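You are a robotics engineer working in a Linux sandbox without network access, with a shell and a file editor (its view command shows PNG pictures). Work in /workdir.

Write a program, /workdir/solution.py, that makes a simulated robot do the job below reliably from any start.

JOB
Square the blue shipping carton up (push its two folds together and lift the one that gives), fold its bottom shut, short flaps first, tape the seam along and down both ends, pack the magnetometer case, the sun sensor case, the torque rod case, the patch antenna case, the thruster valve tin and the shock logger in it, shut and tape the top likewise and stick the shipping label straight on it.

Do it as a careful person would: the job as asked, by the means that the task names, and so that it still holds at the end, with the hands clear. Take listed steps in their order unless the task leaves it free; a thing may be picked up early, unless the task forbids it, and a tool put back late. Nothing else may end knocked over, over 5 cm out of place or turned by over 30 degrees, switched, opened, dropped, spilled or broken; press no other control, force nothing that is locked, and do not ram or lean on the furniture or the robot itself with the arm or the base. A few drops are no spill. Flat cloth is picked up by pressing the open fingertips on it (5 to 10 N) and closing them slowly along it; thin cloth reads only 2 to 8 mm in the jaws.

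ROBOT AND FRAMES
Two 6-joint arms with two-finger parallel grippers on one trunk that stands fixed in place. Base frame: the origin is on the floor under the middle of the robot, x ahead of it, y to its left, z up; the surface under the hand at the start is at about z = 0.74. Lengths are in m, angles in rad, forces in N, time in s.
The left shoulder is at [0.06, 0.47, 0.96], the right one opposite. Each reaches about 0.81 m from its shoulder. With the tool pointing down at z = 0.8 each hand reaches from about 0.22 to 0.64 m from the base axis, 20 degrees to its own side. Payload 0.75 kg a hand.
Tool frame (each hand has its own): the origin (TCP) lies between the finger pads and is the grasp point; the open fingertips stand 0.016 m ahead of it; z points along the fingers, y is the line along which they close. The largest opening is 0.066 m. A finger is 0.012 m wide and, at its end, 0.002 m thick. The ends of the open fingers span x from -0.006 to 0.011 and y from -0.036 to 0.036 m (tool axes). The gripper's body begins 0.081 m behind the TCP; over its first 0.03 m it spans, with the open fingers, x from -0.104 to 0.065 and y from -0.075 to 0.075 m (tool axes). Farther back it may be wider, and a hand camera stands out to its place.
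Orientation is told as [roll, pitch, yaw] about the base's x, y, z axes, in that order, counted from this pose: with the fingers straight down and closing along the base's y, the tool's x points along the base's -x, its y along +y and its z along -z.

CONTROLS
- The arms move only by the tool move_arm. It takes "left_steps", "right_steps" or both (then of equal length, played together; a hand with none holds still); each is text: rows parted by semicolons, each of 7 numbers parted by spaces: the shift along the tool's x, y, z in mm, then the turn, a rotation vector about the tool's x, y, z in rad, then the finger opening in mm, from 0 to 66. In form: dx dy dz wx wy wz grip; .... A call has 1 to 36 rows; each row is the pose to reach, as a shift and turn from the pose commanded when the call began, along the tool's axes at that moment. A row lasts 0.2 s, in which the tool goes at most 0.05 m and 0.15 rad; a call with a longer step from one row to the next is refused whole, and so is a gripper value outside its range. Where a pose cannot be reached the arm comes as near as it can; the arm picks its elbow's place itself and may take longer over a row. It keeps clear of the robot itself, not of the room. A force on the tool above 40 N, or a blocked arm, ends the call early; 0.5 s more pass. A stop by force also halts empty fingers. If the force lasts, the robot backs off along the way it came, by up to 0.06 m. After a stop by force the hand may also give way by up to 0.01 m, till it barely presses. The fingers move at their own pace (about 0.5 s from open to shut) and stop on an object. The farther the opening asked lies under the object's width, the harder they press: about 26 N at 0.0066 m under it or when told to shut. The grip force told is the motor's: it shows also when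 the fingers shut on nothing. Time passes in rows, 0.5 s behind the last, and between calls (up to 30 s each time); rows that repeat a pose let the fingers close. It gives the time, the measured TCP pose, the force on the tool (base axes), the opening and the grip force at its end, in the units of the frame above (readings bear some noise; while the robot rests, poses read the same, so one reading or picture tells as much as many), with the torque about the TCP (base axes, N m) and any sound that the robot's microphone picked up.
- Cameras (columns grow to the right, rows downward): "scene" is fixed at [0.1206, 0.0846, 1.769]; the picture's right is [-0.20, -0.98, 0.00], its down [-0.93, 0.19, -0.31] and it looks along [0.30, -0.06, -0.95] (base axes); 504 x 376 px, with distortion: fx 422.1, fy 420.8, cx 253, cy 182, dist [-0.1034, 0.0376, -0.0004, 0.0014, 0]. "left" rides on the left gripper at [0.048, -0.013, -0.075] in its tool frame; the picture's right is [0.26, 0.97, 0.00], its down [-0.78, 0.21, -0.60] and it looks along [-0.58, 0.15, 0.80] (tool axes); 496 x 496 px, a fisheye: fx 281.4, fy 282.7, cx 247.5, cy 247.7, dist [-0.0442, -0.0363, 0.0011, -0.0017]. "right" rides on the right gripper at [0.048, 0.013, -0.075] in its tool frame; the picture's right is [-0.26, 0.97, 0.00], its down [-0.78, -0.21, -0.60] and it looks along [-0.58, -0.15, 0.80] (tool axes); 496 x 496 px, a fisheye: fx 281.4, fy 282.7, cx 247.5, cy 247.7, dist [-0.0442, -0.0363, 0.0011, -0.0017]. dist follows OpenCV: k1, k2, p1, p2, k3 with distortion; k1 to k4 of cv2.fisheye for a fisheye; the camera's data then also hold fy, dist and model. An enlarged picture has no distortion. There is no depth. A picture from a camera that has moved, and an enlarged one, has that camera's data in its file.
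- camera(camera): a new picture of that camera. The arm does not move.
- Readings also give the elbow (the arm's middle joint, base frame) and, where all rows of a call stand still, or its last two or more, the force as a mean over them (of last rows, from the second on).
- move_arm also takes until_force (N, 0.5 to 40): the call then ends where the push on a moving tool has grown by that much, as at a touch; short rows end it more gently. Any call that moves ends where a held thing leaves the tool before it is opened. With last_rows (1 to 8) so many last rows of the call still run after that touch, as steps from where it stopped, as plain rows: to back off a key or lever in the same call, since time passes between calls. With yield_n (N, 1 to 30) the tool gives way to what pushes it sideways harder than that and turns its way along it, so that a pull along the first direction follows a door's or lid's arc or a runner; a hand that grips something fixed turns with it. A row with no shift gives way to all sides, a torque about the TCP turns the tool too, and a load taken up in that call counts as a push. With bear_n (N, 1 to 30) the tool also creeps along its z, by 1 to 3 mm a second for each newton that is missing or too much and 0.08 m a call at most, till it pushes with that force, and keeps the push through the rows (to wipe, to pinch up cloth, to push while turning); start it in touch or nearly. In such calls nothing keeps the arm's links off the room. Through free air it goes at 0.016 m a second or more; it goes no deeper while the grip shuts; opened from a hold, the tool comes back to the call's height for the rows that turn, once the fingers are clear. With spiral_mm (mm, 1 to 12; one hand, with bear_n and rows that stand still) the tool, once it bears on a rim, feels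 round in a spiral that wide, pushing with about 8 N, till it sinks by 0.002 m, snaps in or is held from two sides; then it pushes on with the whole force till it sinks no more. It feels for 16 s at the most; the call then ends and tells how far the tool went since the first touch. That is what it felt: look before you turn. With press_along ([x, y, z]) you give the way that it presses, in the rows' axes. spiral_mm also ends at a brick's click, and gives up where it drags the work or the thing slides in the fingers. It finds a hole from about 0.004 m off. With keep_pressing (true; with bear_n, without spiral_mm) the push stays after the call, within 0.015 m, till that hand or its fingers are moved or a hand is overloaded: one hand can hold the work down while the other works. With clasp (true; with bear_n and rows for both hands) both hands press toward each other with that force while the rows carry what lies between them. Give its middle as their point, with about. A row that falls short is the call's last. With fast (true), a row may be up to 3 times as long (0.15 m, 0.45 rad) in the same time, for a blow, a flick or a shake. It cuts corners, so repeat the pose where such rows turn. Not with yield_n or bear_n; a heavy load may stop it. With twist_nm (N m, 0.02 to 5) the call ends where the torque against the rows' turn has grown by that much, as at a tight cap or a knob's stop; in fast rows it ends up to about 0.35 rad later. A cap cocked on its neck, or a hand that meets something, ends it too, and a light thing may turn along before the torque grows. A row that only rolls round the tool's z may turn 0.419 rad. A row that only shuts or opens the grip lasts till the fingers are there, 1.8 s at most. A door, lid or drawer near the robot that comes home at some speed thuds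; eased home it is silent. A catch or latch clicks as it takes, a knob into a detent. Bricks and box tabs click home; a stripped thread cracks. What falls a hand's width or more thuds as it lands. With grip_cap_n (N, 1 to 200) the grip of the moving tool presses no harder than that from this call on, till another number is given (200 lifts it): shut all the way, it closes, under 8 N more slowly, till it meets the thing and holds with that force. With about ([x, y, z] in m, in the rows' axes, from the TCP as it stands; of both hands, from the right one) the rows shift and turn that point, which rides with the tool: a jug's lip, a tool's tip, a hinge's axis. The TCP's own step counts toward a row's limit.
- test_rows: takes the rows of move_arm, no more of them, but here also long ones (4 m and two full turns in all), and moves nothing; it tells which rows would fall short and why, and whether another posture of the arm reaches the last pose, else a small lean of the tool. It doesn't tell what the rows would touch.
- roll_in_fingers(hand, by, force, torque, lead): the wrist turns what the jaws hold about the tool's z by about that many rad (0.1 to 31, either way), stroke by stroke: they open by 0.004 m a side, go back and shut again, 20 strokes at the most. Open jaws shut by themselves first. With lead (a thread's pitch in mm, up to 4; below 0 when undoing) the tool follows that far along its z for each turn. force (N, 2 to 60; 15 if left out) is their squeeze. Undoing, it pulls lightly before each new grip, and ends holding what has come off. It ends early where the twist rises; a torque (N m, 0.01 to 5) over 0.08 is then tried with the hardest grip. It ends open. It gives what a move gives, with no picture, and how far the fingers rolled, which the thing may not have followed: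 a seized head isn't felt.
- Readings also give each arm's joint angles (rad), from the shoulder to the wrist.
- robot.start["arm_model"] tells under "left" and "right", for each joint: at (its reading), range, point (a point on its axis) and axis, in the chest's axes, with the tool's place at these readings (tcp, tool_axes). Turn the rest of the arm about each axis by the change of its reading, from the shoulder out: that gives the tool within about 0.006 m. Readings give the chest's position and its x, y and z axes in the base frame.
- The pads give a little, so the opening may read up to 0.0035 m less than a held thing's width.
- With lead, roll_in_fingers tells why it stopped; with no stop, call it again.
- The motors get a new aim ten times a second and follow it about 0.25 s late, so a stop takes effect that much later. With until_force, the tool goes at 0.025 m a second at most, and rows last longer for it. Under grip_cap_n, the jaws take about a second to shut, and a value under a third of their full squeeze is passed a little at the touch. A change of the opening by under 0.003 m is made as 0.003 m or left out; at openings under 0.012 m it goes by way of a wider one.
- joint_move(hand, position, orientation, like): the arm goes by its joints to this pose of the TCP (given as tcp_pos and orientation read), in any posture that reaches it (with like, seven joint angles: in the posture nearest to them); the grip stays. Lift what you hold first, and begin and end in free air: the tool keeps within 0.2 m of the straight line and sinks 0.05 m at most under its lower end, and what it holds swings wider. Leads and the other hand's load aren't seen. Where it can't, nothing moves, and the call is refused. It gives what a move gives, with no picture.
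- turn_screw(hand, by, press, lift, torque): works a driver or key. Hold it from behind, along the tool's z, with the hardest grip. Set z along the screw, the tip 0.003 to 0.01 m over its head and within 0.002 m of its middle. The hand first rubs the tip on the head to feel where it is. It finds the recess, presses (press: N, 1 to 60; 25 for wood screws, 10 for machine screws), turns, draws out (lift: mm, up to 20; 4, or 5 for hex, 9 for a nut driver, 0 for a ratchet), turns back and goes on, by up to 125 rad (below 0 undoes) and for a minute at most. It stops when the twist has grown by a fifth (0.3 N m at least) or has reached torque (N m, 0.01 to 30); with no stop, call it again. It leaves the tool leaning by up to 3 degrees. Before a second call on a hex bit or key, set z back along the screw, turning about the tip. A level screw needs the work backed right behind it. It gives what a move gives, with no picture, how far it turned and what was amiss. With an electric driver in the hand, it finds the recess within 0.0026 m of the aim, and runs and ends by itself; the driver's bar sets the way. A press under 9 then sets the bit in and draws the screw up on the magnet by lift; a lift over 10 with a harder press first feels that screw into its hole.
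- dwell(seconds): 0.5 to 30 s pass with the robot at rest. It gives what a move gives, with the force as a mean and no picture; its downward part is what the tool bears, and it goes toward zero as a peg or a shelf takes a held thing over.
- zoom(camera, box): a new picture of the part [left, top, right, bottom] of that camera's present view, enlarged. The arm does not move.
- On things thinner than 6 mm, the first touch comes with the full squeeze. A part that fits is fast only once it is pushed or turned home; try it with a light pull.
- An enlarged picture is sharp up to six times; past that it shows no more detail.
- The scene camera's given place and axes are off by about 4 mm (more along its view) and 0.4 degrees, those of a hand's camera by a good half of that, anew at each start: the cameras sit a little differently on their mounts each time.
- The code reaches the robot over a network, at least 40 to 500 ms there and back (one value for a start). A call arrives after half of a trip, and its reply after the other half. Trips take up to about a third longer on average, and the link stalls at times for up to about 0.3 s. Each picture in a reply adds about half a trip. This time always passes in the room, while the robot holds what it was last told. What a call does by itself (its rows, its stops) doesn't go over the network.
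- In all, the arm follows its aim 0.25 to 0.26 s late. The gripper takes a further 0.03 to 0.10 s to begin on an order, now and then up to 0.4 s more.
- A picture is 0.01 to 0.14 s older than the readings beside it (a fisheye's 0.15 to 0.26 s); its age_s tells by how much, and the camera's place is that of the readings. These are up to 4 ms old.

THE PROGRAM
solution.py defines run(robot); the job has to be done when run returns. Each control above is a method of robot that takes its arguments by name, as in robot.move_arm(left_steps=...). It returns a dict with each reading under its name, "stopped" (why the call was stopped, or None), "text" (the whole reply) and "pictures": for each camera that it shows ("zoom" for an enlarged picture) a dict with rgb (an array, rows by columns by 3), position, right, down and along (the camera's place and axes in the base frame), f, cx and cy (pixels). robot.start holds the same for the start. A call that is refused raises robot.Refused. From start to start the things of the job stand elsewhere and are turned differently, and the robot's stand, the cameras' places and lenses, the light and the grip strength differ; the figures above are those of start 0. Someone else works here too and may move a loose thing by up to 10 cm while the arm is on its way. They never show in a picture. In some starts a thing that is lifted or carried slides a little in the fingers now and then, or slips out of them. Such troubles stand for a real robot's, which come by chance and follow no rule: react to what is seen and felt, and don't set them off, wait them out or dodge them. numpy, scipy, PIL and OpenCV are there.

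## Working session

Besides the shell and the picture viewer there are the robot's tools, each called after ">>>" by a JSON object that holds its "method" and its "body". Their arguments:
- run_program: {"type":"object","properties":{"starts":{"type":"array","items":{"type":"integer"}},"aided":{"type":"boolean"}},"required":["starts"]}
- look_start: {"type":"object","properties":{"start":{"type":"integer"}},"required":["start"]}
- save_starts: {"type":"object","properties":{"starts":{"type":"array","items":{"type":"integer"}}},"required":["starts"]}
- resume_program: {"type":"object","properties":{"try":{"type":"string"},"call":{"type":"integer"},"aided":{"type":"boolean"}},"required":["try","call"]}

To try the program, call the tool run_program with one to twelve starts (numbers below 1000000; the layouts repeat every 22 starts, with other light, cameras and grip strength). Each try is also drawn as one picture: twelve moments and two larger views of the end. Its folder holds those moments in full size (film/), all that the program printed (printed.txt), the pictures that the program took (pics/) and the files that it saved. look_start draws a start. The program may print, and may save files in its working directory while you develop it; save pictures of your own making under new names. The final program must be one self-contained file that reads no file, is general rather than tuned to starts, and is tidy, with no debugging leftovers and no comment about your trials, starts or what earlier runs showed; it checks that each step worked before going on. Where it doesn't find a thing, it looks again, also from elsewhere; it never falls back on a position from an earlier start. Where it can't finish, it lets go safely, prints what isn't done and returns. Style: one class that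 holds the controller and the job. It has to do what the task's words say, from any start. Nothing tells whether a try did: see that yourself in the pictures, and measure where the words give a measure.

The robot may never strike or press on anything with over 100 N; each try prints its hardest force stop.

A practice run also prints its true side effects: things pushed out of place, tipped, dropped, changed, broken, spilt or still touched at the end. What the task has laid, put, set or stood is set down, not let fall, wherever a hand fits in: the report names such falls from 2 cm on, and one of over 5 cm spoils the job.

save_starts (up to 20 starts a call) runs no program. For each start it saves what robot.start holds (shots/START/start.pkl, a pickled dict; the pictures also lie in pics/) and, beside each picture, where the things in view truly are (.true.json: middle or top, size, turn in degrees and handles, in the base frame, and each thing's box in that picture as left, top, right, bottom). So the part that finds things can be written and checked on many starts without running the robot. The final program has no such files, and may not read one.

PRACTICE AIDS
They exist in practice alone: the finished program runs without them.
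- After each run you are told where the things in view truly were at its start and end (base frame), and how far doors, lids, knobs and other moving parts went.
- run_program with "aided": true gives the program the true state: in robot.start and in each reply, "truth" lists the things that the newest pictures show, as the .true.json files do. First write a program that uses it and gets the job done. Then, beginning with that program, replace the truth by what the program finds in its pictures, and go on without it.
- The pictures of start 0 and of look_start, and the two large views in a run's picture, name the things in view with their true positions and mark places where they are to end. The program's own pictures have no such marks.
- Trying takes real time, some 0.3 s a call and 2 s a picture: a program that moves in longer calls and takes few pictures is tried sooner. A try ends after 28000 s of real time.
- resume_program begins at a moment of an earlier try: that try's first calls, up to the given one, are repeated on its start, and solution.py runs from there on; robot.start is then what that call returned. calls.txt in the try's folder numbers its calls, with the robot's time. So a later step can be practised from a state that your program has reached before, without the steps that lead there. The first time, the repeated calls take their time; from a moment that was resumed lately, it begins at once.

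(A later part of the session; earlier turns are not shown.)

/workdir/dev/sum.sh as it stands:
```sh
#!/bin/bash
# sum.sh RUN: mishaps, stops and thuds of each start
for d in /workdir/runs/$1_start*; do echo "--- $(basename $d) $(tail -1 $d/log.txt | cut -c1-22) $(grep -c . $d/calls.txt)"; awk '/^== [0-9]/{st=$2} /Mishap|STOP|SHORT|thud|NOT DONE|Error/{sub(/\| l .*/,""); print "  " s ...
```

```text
start 196: the program ran to its end; ended at 1527 s after 615 calls; force stops 0; side effects: none; picture: runs/154_start196/film.png
truly, at the start (base frame, m): blue shipping carton middle [0.289, 0.018, 0.742], turned -76.0 degrees; magnetometer case middle [0.463, 0.297, 0.754], turned -53.0 degrees; blue shipping carton inside top [0.245, 0.007, 0.828], turned -76.0 degrees; sun sensor case middle [0.333, 0.276, 0.753], turned -154.0 degrees; torque rod case middle [0.591, 0.309, 0.754], turned 17.0 degrees; patch antenna case middle [0.527, 0.197, 0.751], turned -44.0 degrees; thruster valve tin middle [0.522, 0.037, 0.756], turned -171.0 degrees; shock logger middle [0.399, 0.415, 0.75], turned -13.0 degrees; shipping label middle [0.677, -0.355, 0.815], turned -88.0 degrees; blue shipping carton left wall middle [0.28, 0.052, 0.749], turned to 2.0 degrees (shut 90.0, open 0.0); blue shipping carton back wall middle [0.33, -0.147, 0.752], turned to 178.0 degrees (shut 90.0, open 0.0); blue shipping carton front bottom flap middle [0.198, -0.004, 0.742], turned to 0.0 degrees (shut 90.0, open 0.0); blue shipping carton left bottom flap middle [0.193, 0.031, 0.749], turned to 0.0 degrees (shut 90.0, open 0.0); blue shipping carton back bottom flap middle [0.239, -0.169, 0.752], turned to 0.0 degrees (shut 90.0, open 0.0); blue shipping carton front top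 flap middle [0.38, 0.041, 0.742], turned to 0.0 degrees (shut 90.0, open 0.0); blue shipping carton left top flap middle [0.367, 0.074, 0.749], turned to 0.0 degrees (shut 90.0, open 0.0)
truly, at the end (base frame, m): blue shipping carton middle [0.403, -0.058, 0.792], turned -37.0 degrees; magnetometer case middle [0.431, -0.143, 0.761], turned 139.0 degrees; blue shipping carton inside top [0.35, -0.127, 0.748], turned -37.0 degrees; sun sensor case middle [0.371, -0.093, 0.758], turned 141.0 degrees; torque rod case middle [0.384, -0.193, 0.761], turned -31.0 degrees; patch antenna case middle [0.312, -0.048, 0.758], turned -123.0 degrees; shock logger middle [0.265, -0.102, 0.757], turned -42.0 degrees; shipping label middle [0.32, -0.158, 0.846], turned 53.0 degrees
truly, parts that move: blue shipping carton left wall turns from 90 (shut) to 0 (open) degrees: 2 at the start, 2 to 92.1 on the way, 90.6 at the end; blue shipping carton back wall turns from 90 (shut) to 0 (open) degrees: 178 at the start, 45 to 178 on the way, 89.4 at the end; blue shipping carton front bottom flap turns from 90 (shut) to 0 (open) degrees: 0 at the start, -0.2 to 90.3 on the way, 90 at the end; blue shipping carton left bottom flap turns from 90 (shut) to 0 (open) degrees: 0 at the start, 0 to 149.3 on the way, 89.7 at the end; blue shipping carton back bottom flap turns from 90 (shut) to 0 (open) degrees: 0 at the start, -0.3 to 90.3 on the way, 90 at the end; blue shipping carton front top flap turns from 90 (shut) to 0 (open) degrees: 0 at the start, -1.3 to 90.3 on the way, 90.2 at the end; blue shipping carton left top flap turns from 90 (shut) to 0 (open) degrees: 0 at the start, 0 to 143.6 on the way, 89.9 at the end; blue shipping carton back top flap turns from 90 (shut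) to 0 (open) degrees: 0 at the start, -1.8 to 90.3 on the way, 90 at the end

start 197: the program ran to its end; ended at 1715 s after 621 calls; force stops 0; side effects: none; picture: runs/154_start197/film.png
truly, at the start (base frame, m): blue shipping carton middle [0.449, -0.066, 0.742], turned -106.0 degrees; magnetometer case middle [0.417, 0.339, 0.754], turned -150.0 degrees; blue shipping carton inside top [0.406, -0.053, 0.828], turned -106.0 degrees; sun sensor case middle [0.548, 0.326, 0.753], turned 133.0 degrees; torque rod case middle [0.59, 0.104, 0.754], turned -58.0 degrees; patch antenna case middle [0.491, 0.129, 0.751], turned 123.0 degrees; thruster valve tin middle [0.309, 0.13, 0.756], turned 179.0 degrees; shock logger middle [0.398, 0.216, 0.75], turned 135.0 degrees; shipping label middle [0.776, -0.411, 0.815], turned -110.0 degrees; blue shipping carton front bottom flap middle [0.359, -0.039, 0.742], turned to 0.0 degrees (shut 90.0, open 0.0); blue shipping carton left bottom flap middle [0.373, -0.007, 0.749], turned to 0.0 degrees (shut 90.0, open 0.0); blue shipping carton back bottom flap middle [0.311, -0.202, 0.752], turned to 0.0 degrees (shut 90.0, open 0.0); blue shipping carton left wall middle [0.459, -0.032, 0.749], turned to 2.0 degrees (shut 90.0, open 0.0); blue shipping carton back wall middle [0.401, -0.229, 0.752], turned to 178.0 degrees (shut 90.0, open 0.0); blue shipping carton left top flap middle [0.545, -0.057, 0.749], turned to 0.0 degrees (shut 90.0, open 0.0); blue shipping carton front top flap middle [0.539, -0.092, 0.742], turned to 0.0 degrees (shut 90.0, open 0.0)
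truly, at the end (base frame, m): blue shipping carton middle [0.4, -0.063, 0.792], turned -37.0 degrees; magnetometer case middle [0.432, -0.147, 0.761], turned 139.0 degrees; blue shipping carton inside top [0.348, -0.132, 0.748], turned -37.0 degrees; sun sensor case middle [0.372, -0.098, 0.756], turned -38.0 degrees; patch antenna case middle [0.305, -0.048, 0.758], turned 148.0 degrees; thruster valve tin middle [0.32, -0.153, 0.759], turned -122.0 degrees; shock logger middle [0.269, -0.108, 0.757], turned -37.0 degrees; shipping label middle [0.324, -0.159, 0.845], turned 53.0 degrees; red tape gun middle [0.424, -0.503, 0.769], turned -24.0 degrees
truly, parts that move: blue shipping carton front bottom flap turns from 90 (shut) to 0 (open) degrees: 0 at the start, -1 to 90.3 on the way, 90 at the end; blue shipping carton left bottom flap turns from 90 (shut) to 0 (open) degrees: 0 at the start, 0 to 149.2 on the way, 89.7 at the end; blue shipping carton back bottom flap turns from 90 (shut) to 0 (open) degrees: 0 at the start, -0.5 to 90.3 on the way, 90 at the end; blue shipping carton left wall turns from 90 (shut) to 0 (open) degrees: 2 at the start, 2 to 92.1 on the way, 90.8 at the end; blue shipping carton back wall turns from 90 (shut) to 0 (open) degrees: 178 at the start, 45 to 178 on the way, 89.2 at the end; blue shipping carton left top flap turns from 90 (shut) to 0 (open) degrees: 0 at the start, 0 to 143.6 on the way, 89.9 at the end; blue shipping carton front top flap turns from 90 (shut) to 0 (open) degrees: 0 at the start, -2 to 90.3 on the way, 90.2 at the end; blue shipping carton back top flap turns from 90 (shut) to 0 (open) degrees: 0 at the start, -1.7 to 90.3 on the way, 90 at the end

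start 198: the program ran to its end; ended at 1434 s after 585 calls; force stops 0; side effects: none; picture: runs/154_start198/film.png
truly, at the start (base frame, m): blue shipping carton middle [0.391, -0.018, 0.742], turned -96.0 degrees; magnetometer case middle [0.532, 0.235, 0.754], turned -41.0 degrees; blue shipping carton inside top [0.346, -0.013, 0.828], turned -96.0 degrees; sun sensor case middle [0.585, 0.082, 0.753], turned 87.0 degrees; torque rod case middle [0.401, 0.359, 0.754], turned -23.0 degrees; patch antenna case middle [0.442, 0.157, 0.751], turned 100.0 degrees; thruster valve tin middle [0.304, 0.316, 0.756], turned 8.0 degrees; shock logger middle [0.334, 0.212, 0.75], turned 44.0 degrees; shipping label middle [0.658, -0.363, 0.815], turned -92.0 degrees; blue shipping carton back wall middle [0.374, -0.187, 0.752], turned to 178.0 degrees (shut 90.0, open 0.0); blue shipping carton back bottom flap middle [0.28, -0.177, 0.752], turned to 0.0 degrees (shut 90.0, open 0.0); blue shipping carton front bottom flap middle [0.297, -0.008, 0.742], turned to 0.0 degrees (shut 90.0, open 0.0); blue shipping carton back top flap middle [0.467, -0.196, 0.752], turned to 0.0 degrees (shut 90.0, open 0.0); blue shipping carton left bottom flap middle [0.305, 0.026, 0.749], turned to 0.0 degrees (shut 90.0, open 0.0); blue shipping carton left wall middle [0.394, 0.017, 0.749], turned to 2.0 degrees (shut 90.0, open 0.0); blue shipping carton front top flap middle [0.484, -0.027, 0.742], turned to 0.0 degrees (shut 90.0, open 0.0)
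truly, at the end (base frame, m): blue shipping carton middle [0.405, -0.066, 0.792], turned -37.0 degrees; magnetometer case middle [0.433, -0.15, 0.761], turned 139.0 degrees; blue shipping carton inside top [0.352, -0.135, 0.748], turned -37.0 degrees; torque rod case middle [0.382, -0.199, 0.761], turned 144.0 degrees; patch antenna case middle [0.31, -0.054, 0.758], turned 58.0 degrees; thruster valve tin middle [0.315, -0.153, 0.761], turned 58.0 degrees; shock logger middle [0.267, -0.111, 0.757], turned -36.0 degrees; shipping label middle [0.324, -0.166, 0.845], turned 53.0 degrees
truly, parts that move: blue shipping carton back wall turns from 90 (shut) to 0 (open) degrees: 178 at the start, 45 to 178 on the way, 89.1 at the end; blue shipping carton back bottom flap turns from 90 (shut) to 0 (open) degrees: 0 at the start, -0.5 to 90.3 on the way, 90 at the end; blue shipping carton front bottom flap turns from 90 (shut) to 0 (open) degrees: 0 at the start, 0 to 90.3 on the way, 90 at the end; blue shipping carton back top flap turns from 90 (shut) to 0 (open) degrees: 0 at the start, -1.3 to 90.3 on the way, 90 at the end; blue shipping carton left bottom flap turns from 90 (shut) to 0 (open) degrees: 0 at the start, 0 to 150.8 on the way, 89.7 at the end; blue shipping carton left wall turns from 90 (shut) to 0 (open) degrees: 2 at the start, 2 to 92.1 on the way, 90.9 at the end; blue shipping carton front top flap turns from 90 (shut) to 0 (open) degrees: 0 at the start, -0.5 to 90.3 on the way, 90 at the end; blue shipping carton left top flap turns from 90 (shut) to 0 (open) degrees: 0 at the start, 0 to 143.6 on the way, 89.7 at the end

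start 199: the program ran to its end; ended at 1567 s after 589 calls; force stops 0; side effects: none; picture: runs/154_start199/film.png
truly, at the start (base frame, m): blue shipping carton middle [0.402, -0.064, 0.742], turned -87.0 degrees; magnetometer case middle [0.589, 0.076, 0.754], turned 91.0 degrees; blue shipping carton inside top [0.357, -0.066, 0.828], turned -87.0 degrees; sun sensor case middle [0.314, 0.209, 0.753], turned -7.0 degrees; torque rod case middle [0.447, 0.349, 0.754], turned 1.0 degrees; patch antenna case middle [0.415, 0.176, 0.751], turned 110.0 degrees; thruster valve tin middle [0.501, 0.226, 0.756], turned -138.0 degrees; shock logger middle [0.32, 0.351, 0.75], turned 152.0 degrees; shipping label middle [0.679, -0.469, 0.815], turned -72.0 degrees; blue shipping carton back wall middle [0.412, -0.233, 0.752], turned to 178.0 degrees (shut 90.0, open 0.0); blue shipping carton back bottom flap middle [0.318, -0.239, 0.752], turned to 0.0 degrees (shut 90.0, open 0.0); blue shipping carton back top flap middle [0.505, -0.228, 0.752], turned to 0.0 degrees (shut 90.0, open 0.0); blue shipping carton front bottom flap middle [0.308, -0.069, 0.742], turned to 0.0 degrees (shut 90.0, open 0.0); blue shipping carton left wall middle [0.4, -0.029, 0.749], turned to 2.0 degrees (shut 90.0, open 0.0); blue shipping carton left bottom flap middle [0.31, -0.034, 0.749], turned to 0.0 degrees (shut 90.0, open 0.0); blue shipping carton front top flap middle [0.496, -0.058, 0.742], turned to 0.0 degrees (shut 90.0, open 0.0)
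truly, at the end (base frame, m): blue shipping carton middle [0.399, -0.054, 0.792], turned -36.0 degrees; magnetometer case middle [0.425, -0.135, 0.761], turned 146.0 degrees; blue shipping carton inside top [0.347, -0.124, 0.748], turned -36.0 degrees; sun sensor case middle [0.367, -0.085, 0.758], turned 144.0 degrees; torque rod case middle [0.379, -0.186, 0.761], turned 150.0 degrees; patch antenna case middle [0.302, -0.042, 0.758], turned 151.0 degrees; thruster valve tin middle [0.315, -0.146, 0.759], turned 94.0 degrees; shock logger middle [0.262, -0.099, 0.757], turned 139.0 degrees; shipping label middle [0.324, -0.151, 0.845], turned 54.0 degrees; red tape gun middle [0.434, -0.492, 0.769], turned 22.0 degrees
truly, parts that move: blue shipping carton back wall turns from 90 (shut) to 0 (open) degrees: 178 at the start, 45 to 178 on the way, 89.2 at the end; blue shipping carton back bottom flap turns from 90 (shut) to 0 (open) degrees: 0 at the start, -0.2 to 90.3 on the way, 90 at the end; blue shipping carton back top flap turns from 90 (shut) to 0 (open) degrees: 0 at the start, -1.4 to 90.3 on the way, 89.9 at the end; blue shipping carton front bottom flap turns from 90 (shut) to 0 (open) degrees: 0 at the start, -0.4 to 90.3 on the way, 90 at the end; blue shipping carton left wall turns from 90 (shut) to 0 (open) degrees: 2 at the start, 2 to 92.1 on the way, 90.8 at the end; blue shipping carton left bottom flap turns from 90 (shut) to 0 (open) degrees: 0 at the start, 0 to 149 on the way, 89.7 at the end; blue shipping carton front top flap turns from 90 (shut) to 0 (open) degrees: 0 at the start, -0.3 to 90.3 on the way, 90.2 at the end; blue shipping carton left top flap turns from 90 (shut) to 0 (open) degrees: 0 at the start, 0 to 143.6 on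 the way, 89.9 at the end

start 200: the program ran to its end; ended at 1384 s after 557 calls; force stops 0; side effects: none; picture: runs/154_start200/film.png
truly, at the start (base frame, m): magnetometer case middle [0.372, 0.307, 0.754], turned 64.0 degrees; blue shipping carton inside top [0.374, 0.082, 0.828], turned -103.0 degrees; sun sensor case middle [0.615, 0.26, 0.753], turned -177.0 degrees; torque rod case middle [0.668, 0.43, 0.754], turned -19.0 degrees; patch antenna case middle [0.534, 0.287, 0.751], turned 175.0 degrees; thruster valve tin middle [0.454, 0.323, 0.756], turned -95.0 degrees; shock logger middle [0.411, 0.509, 0.75], turned -163.0 degrees; shipping label middle [0.696, -0.346, 0.815], turned -66.0 degrees; blue shipping carton back bottom flap middle [0.288, -0.072, 0.752], turned to 0.0 degrees (shut 90.0, open 0.0); blue shipping carton back wall middle [0.38, -0.093, 0.752], turned to 178.0 degrees (shut 90.0, open 0.0); blue shipping carton front bottom flap middle [0.326, 0.093, 0.742], turned to 0.0 degrees (shut 90.0, open 0.0); blue shipping carton left bottom flap middle [0.338, 0.127, 0.749], turned to 0.0 degrees (shut 90.0, open 0.0); blue shipping carton left wall middle [0.426, 0.107, 0.749], turned to 2.0 degrees (shut 90.0, open 0.0); blue shipping carton back top flap middle [0.471, -0.114, 0.752], turned to 0.0 degrees (shut 90.0, open 0.0); blue shipping carton front top flap middle [0.509, 0.052, 0.742], turned to 0.0 degrees (shut 90.0, open 0.0); blue shipping carton left top flap middle [0.513, 0.087, 0.749], turned to 0.0 degrees (shut 90.0, open 0.0)
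truly, at the end (base frame, m): blue shipping carton middle [0.373, -0.015, 0.792], turned -28.0 degrees; magnetometer case middle [0.412, -0.092, 0.761], turned 150.0 degrees; blue shipping carton inside top [0.332, -0.091, 0.748], turned -28.0 degrees; sun sensor case middle [0.345, -0.052, 0.758], turned 151.0 degrees; torque rod case middle [0.37, -0.151, 0.761], turned -26.0 degrees; patch antenna case middle [0.28, -0.017, 0.758], turned 68.0 degrees; thruster valve tin middle [0.297, -0.115, 0.761], turned -39.0 degrees; shock logger middle [0.24, -0.08, 0.757], turned 146.0 degrees; shipping label middle [0.303, -0.122, 0.845], turned 63.0 degrees
truly, parts that move: blue shipping carton back bottom flap turns from 90 (shut) to 0 (open) degrees: 0 at the start, -1.4 to 90.3 on the way, 90 at the end; blue shipping carton back wall turns from 90 (shut) to 0 (open) degrees: 178 at the start, 45 to 178 on the way, 89.5 at the end; blue shipping carton front bottom flap turns from 90 (shut) to 0 (open) degrees: 0 at the start, -0.1 to 90.3 on the way, 90 at the end; blue shipping carton left bottom flap turns from 90 (shut) to 0 (open) degrees: 0 at the start, 0 to 151.4 on the way, 89.8 at the end; blue shipping carton left wall turns from 90 (shut) to 0 (open) degrees: 2 at the start, 2 to 92.1 on the way, 90.5 at the end; blue shipping carton back top flap turns from 90 (shut) to 0 (open) degrees: 0 at the start, -1.5 to 90.3 on the way, 90 at the end; blue shipping carton front top flap turns from 90 (shut) to 0 (open) degrees: 0 at the start, -1 to 90.3 on the way, 90.2 at the end; blue shipping carton left top flap turns from 90 (shut) to 0 (open) degrees: 0 at the start, 0 to 143.6 on the way, 89.9 at the end
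```

```bash
cd /workdir; dev/sum.sh 154; cp -r src dev/src_run154; grep -n "^== 16" runs/154_start194/log.txt; sed -n '/^== 16/,$p' runs/154_start194/log.txt | cut -c1-190 | head -120
```

```text
--- 154_start189 [631] t=1596 end | l [ 631
  11: SHORT 395 ["right hand out of reach, approached as far as the arm can: row 31 (row 31: the arm can't take that pose from this posture; short by 0.025 m and 0.105 rad)"]
--- 154_start190 [577] t=1478 end | l [ 577
--- 154_start191 [626] t=1662 end | l [ 626
  3: SHORT 67 ["left hand out of reach, approached as far as the arm can: row 19 (row 19: the arm can't take that pose from this posture; short by 0.035 m and 0.105 rad)"]
  4: SHORT 117 ["left hand out of reach, approached as far as the arm can: row 19 (row 19: the arm can't take that pose from this posture; short by 0.009 m and 0.035 rad)"]
  12: [393] t=1033 STOP stopped in row 7 (left hand): the held thing left the tool; the commanded pose is now the measured o 
  12: Mishap: the thruster valve tin slipped out of the left hand.
  14: [491] t=1289 STOP stopped in row 13 (right hand): the held thing left the tool; the commanded pose is now the measured 
  14: Mishap: the tape gun slipped out of the right hand.
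--- 154_start192 [664] t=1673 end | l [ 664
--- 154_start193 [611] t=1463 end | l [ 611
--- 154_start194 [637] t=1542 end | l [ 637
  16: [628] t=1530 STOP stopped in row 2 (right hand): the held thing left the tool; the commanded pose is now the measured  
  16: Mishap: the shipping label slipped out of the right hand.
  16: Mishap: there is no way to move the carton.
  16: Mishap: there is no way to move the carton.
  16: Mishap: there is no way to move the carton.
  16: NOT DONE lay the label on
--- 154_start195 [571] t=1501 end | l [ 571
--- 154_start196 [615] t=1526 end | l [ 615
--- 154_start197 [621] t=1715 end | l [ 621
--- 154_start198 [585] t=1434 end | l [ 585
--- 154_start199 [589] t=1567 end | l [ 589
--- 154_start200 [557] t=1384 end | l [ 557
  7: SHORT 269 ["right hand out of reach, approached as far as the arm can: row 20 (row 20: the arm can't take that pose from this posture; short by 0.007 m and 0.017 rad)"]
537:== 16 lay the label on
== 16 lay the label on
  [615] fit carton scene 0.87 [ 0.349 -0.133  0.792] 142.1 [89. 88. 90. 89. 90.] 
  easiest take the label [35, 0] {'r': (0.98, [-0.1, 0.5, 1.7, 1.6, 0.4, -0.3])}
  [618] fit shipping right 1.00 [ 0.76  -0.404  0.815] 22.7  [-0.1  0.3 -0.2  0.7  2.2  1.4]
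[619] t=1502 mv | l [0.149 0.608 1.043] e[-2 -3  0] F[ 0  0 -1] g40.0 | r [ 0.699 -0.43   0.817] e[ 1 -1  2] F[-6  0  2] g24.1
[620] t=1505 mv | l [0.149 0.608 1.043] e[-2 -3  0] F[ 0  0 -1] g40.0 | r [ 0.72  -0.422  0.815] e[ 1 -1  3] F[-6  0  3] g24.1
[622] t=1513 mv | l [0.149 0.608 1.043] e[-2 -3  0] F[0 0 0] g40.0 | r [ 0.68  -0.437  0.882] e[ 0  0 -3] F[ 7  0 -4] g0.0/30
[623] t=1518 mv | l [0.149 0.608 1.043] e[-2 -3  0] F[0 0 0] g40.0 | r [ 0.615 -0.464  0.953] e[ 0  1 -2] F[ 7  0 -2] g0.0/30
  easiest lay the label 0 {'r': (0.98, [0.4, 0.6, 1.5, 0.9, 1.7, -0.7])}
  LIKE 625 shipping label scene 0.00
  [626] fit shipping scene 0.68 [ 0.309 -0.155  0.901] 144.0  
LINE 1.4 [0.018 0.001 0.057]
[627] t=1528 mv | l [0.149 0.608 1.043] e[-2 -3  0] F[0 1 0] g40.0 | r [ 0.359 -0.19   0.858] e[1 1 2] F[-7 -3  2] g0.0/30
  easiest press the label on [30, 40] {'l': (0.91, [-1.1, 0.7, 1.1, -0.5, 0.8, -0.2])}
[628] t=1530 STOP stopped in row 2 (right hand): the held thing left the tool; the commanded pose is now the measured  | l [0.178 0.614 1.049] e[-116  756  145] F[ 1 -1  1] g0.0/23 | r [ 0.3
Mishap: the shipping label slipped out of the right hand.
[633] t=1537 mv | l [0.178 0.615 1.05 ] e[0 0 0] F[-1  0  0] g15.2 | r [ 0.367 -0.195  0.93 ] e[0 0 0] F[-1 -1 -3] g40.0
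  [635] fit carton scene 0.86 [ 0.349 -0.133  0.792] 142.1 [89. 89. 90. 88. 90.] 
Mishap: there is no way to move the carton.
  [636] fit carton scene 0.86 [ 0.349 -0.133  0.792] 142.1 [89. 89. 90. 88. 90.] 
Mishap: there is no way to move the carton.
  [637] fit carton scene 0.86 [ 0.349 -0.133  0.792] 142.1 [89. 89. 90. 88. 90.] 
Mishap: there is no way to move the carton.
 truth None 
checkpoint s16 call 637
NOT DONE lay the label on
 truth None 
[637] t=1542 end | l [0.178 0.615 1.05 ] e[0 0 1] F[ 0  0 -2] g15.2 | r [ 0.152 -0.611  1.042] e[ 1  0 -1] F[ 2 -3  3] g40.0
```

```bash
cd /workdir; cat src/75_label.py
```

```text
    # ------------------------------------------------------------ labelling

    def at_label(self, L, along, up, pitch, skew):
        """The right hand, with one finger over the other, at the near end of a label."""
        tip = vec(along - LABEL_SIZE[0] / 2, 0, up)
        return L @ pointing(tip, vec(1, 0, 0), 90 - pitch, x=(0, 1, 0)) @ pitched(skew)

    def peeling(self, choice):
        """The right hand's poses: three on the way to the label's end, one at it, and three on the way up."""
        return [self.at_label(self.where(LABEL), along, up, *choice) for along, up in
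                ((-0.06, 0.06), (-0.035, 0.01), (-0.01, 0), (0.012, -0.003), (0, 0.02), (-0.03, 0.07), (-0.1, 0.14))]

    def label_spot(self):
        """The label's place: along the middle of the near flap."""
        return self.where(CARTON) @ pose((0, 0.04, TOP))

    def laying(self, height, back=0.0, pitch=25):
        """The right hand, so high over the carton, with the label's far end in its place."""
        along = LABEL_SIZE[0] - math.sqrt(0.01 - height ** 2) - back
        return self.at_label(self.label_spot() @ self.amends, along, height, pitch, self.skew)

    def lowering(self):
        """The right hand's poses while the label comes down on the carton, its far end first."""
        poses = [self.laying(height) for height in (0.06, 0.05, 0.04, 0.03, 0.02, 0.012)]
        return [shifted(poses[0], UP * 0.03), *poses]

    def take_label(self):
        """Pinch the end of the label that stands out from its feeder, and peel it off."""
        chosen, self.amends = [], pose()

        def can_lay(skew):
            self.skew = skew
            return rehearse(RIGHT, self.lowering())[0] > 0.2

        def plan():
            skews = filter(can_lay, (0, 15, -15, 22, -30))
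            choices = [(pitch, skew) for skew in skews for pitch in (35, 42, 28, 50, 22)]
            chosen[:] = self.easiest("take the label", choices, lambda choice: {RIGHT: self.peeling(choice)},
                                     LABEL, "feeder", opening=0.024, most=0.5)
            return {RIGHT: (chosen[1][RIGHT], OPEN)}

        try:
            plan()
        except Failed:
            self.slide_shut(self.rated(self.spots([place for place in ASLANT if place[2] < 140])))
        self.approach(LABEL, plan)
        path = self.peeling(chosen[0])
        self.move({RIGHT: [path[1], (path[2], 0.024)]}, 0.06)
        self.move({RIGHT: path[3]}, 0.03, rest=1)
        self.set_grip({RIGHT: 0})
        self.move({RIGHT: path[4:6]}, 0.03)
        self.move({RIGHT: path[6]}, 0.05)
        self.hold(RIGHT, LABEL, inverse(self.where(LABEL)) @ path[3])
        self.skew, self.peeled = chosen[0][1], (self.posture(RIGHT), path)

    def check_feeder(self):
        """See that the label has come off with the hand, which has to be out of the way by now."""
        L = self.taken_from[LABEL]
        if self.looks_like(LABEL, apply(L, circle(np.zeros(3), 0.025)), margin=0.15).mean() > 0.5:
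            self.expect(LABEL, L, 0.005, 0.05)
            self.let_go(RIGHT, OPEN)
            raise Failed("the label is still on its feeder")

    def line_up(self):
        """Turn and shift the hand till the label, which may have slid in the fingers, is seen over its place."""
        self.holds[LABEL] = self.at_label(pose(), 0.012, 0, -DROOP, self.skew)
        for _ in range(3):
            if not self.see_held(LABEL, RIGHT, SCENE, vec(0.008, 0.002, 0.005, 0.15, 0.1, 0.02)):
                return
            L = inverse(self.label_spot()) @ self.at(RIGHT) @ inverse(self.holds[LABEL])
            turn, before = azimuth(L[:3, 1]) - SQUARE, self.amends
            if abs(turn) < rad(2) and abs(L[1, 3]) < 0.004:
                return
            self.amends = shifted(turned(before, -UP * turn, L[:3, 3]), (0, -L[1, 3], 0))
            if not rehearse(RIGHT, self.lowering(), start=self.posture(RIGHT))[0]:
                self.amends = blend(before, self.amends, 0.3)
            self.move({RIGHT: self.lowering()[0]}, 0.03, rest=1)

    def return_label(self):
        """Lay the held label back on its feeder, the way it came."""
        q, path = self.peeled
        self.travel(RIGHT, q)
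        self.move({RIGHT: path[5:2:-1]}, 0.03)
        self.let_go(RIGHT, 0.024)
        self.move({RIGHT: path[2::-1]}, 0.05)

    def press_label(self, *alongs):
        """Press the label on with the left fingertips, at places along its middle."""
        L = self.label_spot()

        def finger(along, up, turn, tilt):
            return L @ pointing(vec(along, 0, up), heading(SQUARE + rad(turn)), tilt, x=(1, 0, 0))

        def path(choice):
            return {LEFT: [finger(alongs[0], 0.06, *choice), finger(alongs[-1], 0, *choice)]}

        choices = itertools.product((30, 50, 70), (40, 50))
        choice, q = self.easiest("press the label on", choices, path, CARTON, LABEL, opening=0, most=0.5)
        self.travel(LEFT, q[LEFT], 0)
        for along in alongs:
            over, near, on = [finger(along, up, *choice) for up in (0.025, 0.008, 0)]
            self.move({LEFT: [over, near]}, 0.06)
            self.move({LEFT: self.pressing(LEFT, on, -UP * 8)}, 0.03, rest=2)
            self.move({LEFT: over}, 0.06)
        self.move({LEFT: finger(alongs[-1], 0.06, *choice)})

    def lay_label(self):
        """Lay the label's far end on the near flap, press that on, and let go of the other."""
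        self.see_carton()
        if not self.holding[RIGHT]:
            self.take_label()
        q = self.easiest("lay the label", [0], lambda _: {RIGHT: self.lowering()}, CARTON, laden=False)[1]
        self.travel(RIGHT, q[RIGHT])
        self.check_feeder()
        self.line_up()
        self.move({RIGHT: self.lowering()[1:]}, 0.03)
        self.press_label(0.038, 0.005)
        self.let_go(RIGHT, 0.012)
        self.expect(LABEL, self.label_spot(), 0.01, 0.1)

    def smooth_label(self):
        """Slide the right hand off the label's end, and press that end on."""
        if apart(self.aim(RIGHT), self.lowering()[-1])[0] < 0.01:
            self.move({RIGHT: [self.laying(0.012, 0.03, 36), self.laying(0.04, 0.045, 46)]}, 0.04)
        self.press_label(-0.038)
        self.park(*HANDS)

    def check_label(self):
        self.see_carton()
        if not self.see(LABEL, SCENE, 0.015):
            raise Failed("the label isn't seen on the carton")
        if apart(self.where(LABEL), self.where(CARTON))[1] > rad(8):
            raise Failed("the label is crooked")
```

```bash
cd /workdir; cat src/30_motion.py
```

```text
class Packer:
    """The controller and the job."""

    def __init__(self, robot):
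        self.robot, self.reading, self.heard, self.stopped = robot, robot.start, [], None
        self.lenses = robot.start["pictures"]
        self.mounts = {hand: inverse(self.read_pose(hand)) @ camera_pose(self.lenses[hand]) for hand in HANDS}

        # The estimate, its covariance, and for each thing that lies about the pose from which its part is counted.
        self.state = np.zeros(sum(len(spread) for spread in SPREADS.values()))
        self.doubt = np.diag(np.concatenate(list(SPREADS.values())) ** 2)
        self.base = {}
        self.fixtures = {"platform": PLATFORM, "table": box((0.7, 0, TABLE - 0.1), (1.1, 2.4, 0.2))}
        self.edge, self.gun_place, self.lower_flaps, self.fallen = WORKTOP[0][0], None, 0, set()

        # For each hand: its last command, the joint angles meant by that, and the way each joint last turned.
        self.sent, self.joints, self.side = {}, {}, {}
        self.parks = {hand: self.parking(hand, side) for hand, side in SIDES}
        self.grip, self.load = dict.fromkeys(HANDS, OPEN), dict.fromkeys(HANDS, NO_LOAD)

        # For each hand what it holds, by name and as balls; for each such thing the hand's pose on it, and its place.
        self.holding, self.held = dict.fromkeys(HANDS), {hand: [] for hand in HANDS}
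        self.holds, self.taken_from = {GUN: GUN_HOLD}, {}

        # What planning has chosen: how easy its last choice is, and how the hands are held at the folds and the label.
        self.ease, self.stance, self.skew, self.amends, self.peeled = 0, {}, 0, pose(), None
        self.random = np.random.default_rng(0)
        for hand in HANDS:
            self.hold_still(hand)

    # ------------------------------------------------------------ moving

    def call(self, control, **arguments):
        """Use a control of the robot, and keep its readings and the sounds that it tells of."""
        reply = getattr(self.robot, control)(**arguments)
        if "left_tcp_pos" in reply:
            self.reading = reply
        self.heard += re.findall(r"\b(?:rip|snap|thud)\b", reply["text"])
        return reply

    def read_pose(self, hand):
        R = Rotation.from_euler("xyz", self.reading[hand + "_orientation"]).as_matrix() @ FINGERS_DOWN
        return backed(pose(self.reading[hand + "_tcp_pos"], R), -TIP)

    def read_joints(self, hand):
        q = np.delete(self.reading[hand + "_joint angles"], 2) * JOINT_SIGN[hand]
        exact = solve(hand, self.read_pose(hand), q)
        return q if exact is None else exact

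    def hold_still(self, hand):
        """Command the hand to stay where it is, so that the pose that further rows start from is known."""
        q = self.joints[hand] = self.read_joints(hand)
        self.side[hand] = np.zeros(6)
        self.sent[hand] = forward(hand, q + drag(hand, q, self.side[hand], self.load[hand]))
        T = backed(self.sent[hand], TIP)
        self.call("joint_move", hand=hand, position=T[:3, 3].tolist(),
                  orientation=Rotation.from_matrix(T[:3, :3] @ FINGERS_DOWN).as_euler("xyz").tolist(),
                  like=np.insert(q * JOINT_SIGN[hand], 2, 0).tolist())

    def offsets(self, hand):
        """By how much the joints' true angles differ from their readings."""
        return self.state[PART["zero", hand]] + self.state[PART["play", hand]]

    def at(self, hand):
        """Where the hand truly is."""
        return forward(hand, self.read_joints(hand) + self.offsets(hand))

    def aim(self, hand):
        """Where the hand was last told to be."""
        return forward(hand, self.joints[hand] + self.offsets(hand))

    def lag(self, hand):
        """How far something holds the fingertips off their aim."""
        return self.at(hand)[:3, 3] - self.aim(hand)[:3, 3]

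    def gap(self, hand):
        return self.reading[hand + "_finger_gap"]

    def send(self, rows, **options):
        """Play rows of (joint angles, opening) for one hand or both. Tells whether they ran to their end."""
        aims = {}
        for hand in rows:
            aims[hand] = [(self.sent[hand], self.grip[hand])]
            for q, opening in rows[hand]:
                self.side[hand] = np.clip(self.side[hand] + (q - self.joints[hand]) / 0.0015, -1, 1)
                self.joints[hand], self.grip[hand] = q, opening
                aims[hand].append((forward(hand, q + drag(hand, q, self.side[hand], self.load[hand])), opening))
        fine = {hand: [] for hand in rows}
        for i in range(len(aims[hand]) - 1):
            steps = [apart(backed(a[i][0], TIP), backed(a[i + 1][0], TIP)) for a in aims.values()]
            parts = 1 + int((np.array(steps) / (0.048, 0.145)).max())
            for hand, a in aims.items():
                fine[hand] += [(blend(a[i][0], a[i + 1][0], (k + 1) / parts), a[i + 1][1]) for k in range(parts)]
        for first in range(0, len(fine[hand]), 36):
            text = {}
            for hand in rows:
                origin, lines = inverse(backed(self.sent[hand], TIP)), []
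                for T, opening in fine[hand][first:first + 36]:
                    step = origin @ backed(T, TIP)
                    numbers = [*step[:3, 3] * 1000, *rotvec(step[:3, :3]), min(opening, OPEN) * 1000]
                    lines.append(" ".join(f"{n:.5f}" for n in numbers))
                    self.sent[hand] = T
                text[hand + "_steps"] = "; ".join(lines)
            reply = self.call("move_arm", **text, **options)
            self.stopped, short = reply["stopped"], "out of reach" in reply["text"]
            for hand in HANDS if self.stopped else rows if short else ():
                self.hold_still(hand)
            for hand, name in self.holding.items():
                if name and ("left the tool" in str(self.stopped) if name == LABEL else self.gap(hand) < 0.008):
                    self.lose(hand)
            if self.stopped or short:
                return False
        return True

    def move(self, paths, speed=0.15, rest=0, **options):
        """Lead one hand or both through key poses, each a pose or a pair of pose and opening."""
        keys = {}
        for hand, path in paths.items():
            keys[hand] = [(self.aim(hand), self.grip[hand])]
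            for key in path if isinstance(path, list) else [path]:
                keys[hand].append(key if isinstance(key, tuple) else (key, keys[hand][-1][1]))
        rows = {hand: [(self.joints[hand], None)] for hand in paths}
        for i in range(len(keys[hand]) - 1):
            steps = np.array([apart(k[i][0], k[i + 1][0]) for k in keys.values()])
            parts = 1 + int((steps / (0.2 * speed, min(0.125, 1.2 * speed))).max())
            for part in range(parts):
                goals = {hand: self.joints_for(hand, blend(k[i][0], k[i + 1][0], (part + 1) / parts), rows[hand][-1][0])
                         for hand, k in keys.items()}
                shoulder = max(abs(q[1] - rows[hand][-1][0][1]) for hand, q in goals.items())
                for hand, q in goals.items():
                    between = np.linspace(rows[hand][-1][0], q, 2 + int(shoulder / (0.4 * speed + 0.002)))
                    rows[hand] += [(q, keys[hand][i + 1][1]) for q in between[1:]]
        return self.send({hand: r[1:] + r[-1:] * rest for hand, r in rows.items()}, **options)

    def joints_for(self, hand, T, near):
        """What the joints have to read for the hand to be at a pose, or as near as it gets to one just out of reach."""
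        T = shifted(T, unit(SHOULDER[hand] - backed(T, HAND)[:3, 3]) * np.clip(0.004 - spare_reach(hand, T), 0, 0.008))
        q = solve(hand, T, near + self.offsets(hand))
        if q is None:
            raise Failed(f"the {hand} hand can't reach {np.round(T[:3, 3], 2)}")
        return q - self.offsets(hand)

    def pressing(self, hand, T, force):
        """The aim that makes the soft arm push with a force while its fingertips are at a pose."""
        q = solve(hand, T, self.posture(hand))
        if q is None:
            return T
        _, points, axes = chain(hand, q)
        return forward(hand, q + COMPLIANCE * (np.cross(T[:3, 3] - points, force) * axes).sum(1))

    def set_grip(self, openings, **options):
        return self.send({hand: [(self.joints[hand], g)] * 3 for hand, g in openings.items()}, **options)

    def hold(self, hand, name, hold):
        """Note that a hand, at a pose in a thing's frame, has taken that thing up."""
        self.holding[hand], self.holds[name] = name, hold
        self.held[hand] = [balls_round(placed(inverse(hold), SHAPES[name]))]
        self.taken_from.setdefault(name, self.where(name))
        del self.base[name]

    def lose(self, hand):
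        """Note that what a hand held has slipped out, and break the step off."""
        name = self.holding[hand]
        self.expect(name, resting_on(self.at(hand) @ inverse(self.holds[name]), self.taken_from[name]))
        self.fallen.add(name)
        self.let_go(hand, 0.04)
        raise Failed(f"the {name} slipped out of the {hand} hand")

    def let_go(self, hand, opening):
        self.taken_from.pop(self.holding[hand], None)
        self.holding[hand], self.held[hand], self.load[hand] = None, [], NO_LOAD
        self.set_grip({hand: opening}, grip_cap_n=200)

    # ------------------------------------------------------------ finding a way

    def surroundings(self, *but):
        """The boxes of all that is known to stand about, save the things named."""
        return np.vstack([boxes for name, boxes in self.fixtures.items() if name not in but]
                         + [self.boxes(name) for name in self.base if name not in but])

    def posture(self, hand):
        """The true joint angles that the arm was last told to take."""
        return self.joints[hand] + self.offsets(hand)

    def room(self, hand, *but, opening=None, laden=True):
        """A function of the arm's joint angles: its gap to all but the things named. An arm named counts as parked."""
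        boxes, other = self.surroundings(*but), OTHER[hand]
        posture = self.parks[other] if other in but else self.posture(other)
        other = arm_balls(other, posture, self.grip[other], *self.held[other])

        def gap(q):
            balls = arm_balls(hand, q, self.grip[hand] if opening is None else opening, *self.held[hand] * laden)
            return min(clearance(balls, boxes), (cdist(balls[:, :3], other[:, :3]) - balls[:, 3:] - other[:, 3]).min())
        return gap

    def way(self, hand, goal, opening, margin):
        """The shortest clear way to some joint angles that is found among postures round its two ends."""
        start, gap = self.posture(hand), self.room(hand, opening=opening)
        ends = [(forward(hand, q), q, gap(q)) for q in (start, goal)]

        def clear(q):
            T = forward(hand, q)
            needed = min(margin, *[own - 0.004 + 6 * margin * np.dot(apart(T, end), (1, 0.1)) for end, _, own in ends])
            return joint_room(q) > 0.03 and gap(q) > needed

        def stops():
            for end, q, _ in ends:
                for by in (0.06, 0.12, 0.2):
                    for T in (backed(end, by), shifted(end, UP * by), shifted(backed(end, by), UP * by)):
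                        yield solve(hand, T, q)
            for _ in range(60):
                q = start + (goal - start) * self.random.random()
                q[:3] += (self.parks[hand] - q)[:3] * self.random.random(3) ** 2
                yield q + self.random.normal(0, 0.2, 6)

        nodes, checked, more = [start, goal], {}, stops()
        while True:
            cost = cdist(np.multiply(nodes, SWING), np.multiply(nodes, SWING)) + 0.05
            for pair, good in checked.items():
                cost[pair] *= good
            before, route = dijkstra(cost, indices=0, return_predecessors=True)[1], [1]
            while route[0] > 0:
                route.insert(0, before[route[0]])
            if route[0] < 0:
                fresh = [q for q in more if q is not None and clear(q)]
                if not fresh:
                    return None
                nodes += fresh
                continue
            for pair in zip(route, route[1:]):
                if pair not in checked:
                    checked[pair] = all(map(clear, np.linspace(*[nodes[i] for i in pair], 3 + int(cost[pair] / 0.02))))
                if not checked[pair]:
                    break
            else:
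                return [nodes[i] for i in route]

    def travel(self, hand, goal, opening=None, near=None, speed=0.2):
        """Take the hand through free air to a pose or to joint angles."""
        q = goal if np.ndim(goal) == 1 else solve(hand, goal, near)
        opening = self.grip[hand] if opening is None else opening
        for _ in range(3):
            ways = (self.way(hand, q, opening, margin) for margin in (0.035, 0.025, 0.018, 0.012) if q is not None)
            way = next(filter(None, ways), None)
            if not way:
                raise Failed(f"there is no clear way for the {hand} hand")
            self.forget(("play", hand))
            rows = []
            for a, b in zip(way, way[1:]):
                poses = [forward(hand, between) for between in np.linspace(a, b, 9)]
                parts = 1 + int(8 * (np.array(list(map(apart, poses, poses[1:]))) / (0.2 * speed, 0.65 * speed)).max())
                rows += [(between - self.offsets(hand), opening) for between in np.linspace(a, b, parts + 1)[1:]]
            if self.send({hand: rows}) and np.abs(self.read_joints(hand) - self.joints[hand]).max() < 1:
                return
            if self.stopped:
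                break
            self.hold_still(hand)
        raise Failed(f"the {hand} hand was stopped on its way")

    def parking(self, hand, side):
        """Joint angles with which an arm is folded up at its side, and hides little from the scene camera."""
        eye = camera_pose(self.lenses[SCENE])[:3, 3]
        rays = unit(level_grid((0.27, -0.62), (0.75, 0.53), 0.03, TABLE).reshape(-1, 1, 3) - eye)

        def hidden(q):
            balls = arm_balls(hand, q, OPEN)
            return (np.linalg.norm(np.cross(rays, balls[:, :3] - eye), axis=2) < balls[:, 3]).any(1).mean()

        return min((vec(side * turn, -0.75, 2.2, 0, 1.55, 0) for turn in (1, 1.5)), key=lambda q: hidden(q) // 0.02)

    def park(self, *hands):
        """Take arms to their sides, out of the way and out of the scene camera's view."""
        for hand in hands:
            if np.abs(self.joints[hand] - self.parks[hand]).max() > 0.2:
                self.travel(hand, self.parks[hand])

    def easiest(self, what, choices, paths, *but, least=0, most=0.9, **hand_as):
        """Of several choices the one whose paths, given for each hand, are easiest; the earlier of equal ones.

        Gives that choice and, for each hand, the joint angles to begin with; self.ease tells how easy it is.
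        """
        gaps = {hand: self.room(hand, *HANDS, *but, **hand_as) for hand in HANDS}
        self.ease, best = least, None
        for choice in choices:
            if self.ease >= most:
                break
            tried = {hand: rehearse(hand, poses, gaps[hand], least=self.ease) for hand, poses in paths(choice).items()}
            ease = min(most, *[ease for ease, _ in tried.values()])
            if ease > self.ease * (1.05 if best else 1):
                self.ease, best = ease, (choice, {hand: q for hand, (_, q) in tried.items()})
        if not best:
            raise Failed(f"there is no room to {what}")
        return best

    def ease_of(self, *searches, most=0.9):
        """How easy the hardest of several things is, each given as the choices and paths for easiest()."""
        try:
            for choices, paths, opening in searches:
                self.easiest("", choices, paths, CARTON, opening=opening, most=most)
                most = self.ease
        except Failed:
            return 0
        return most
```

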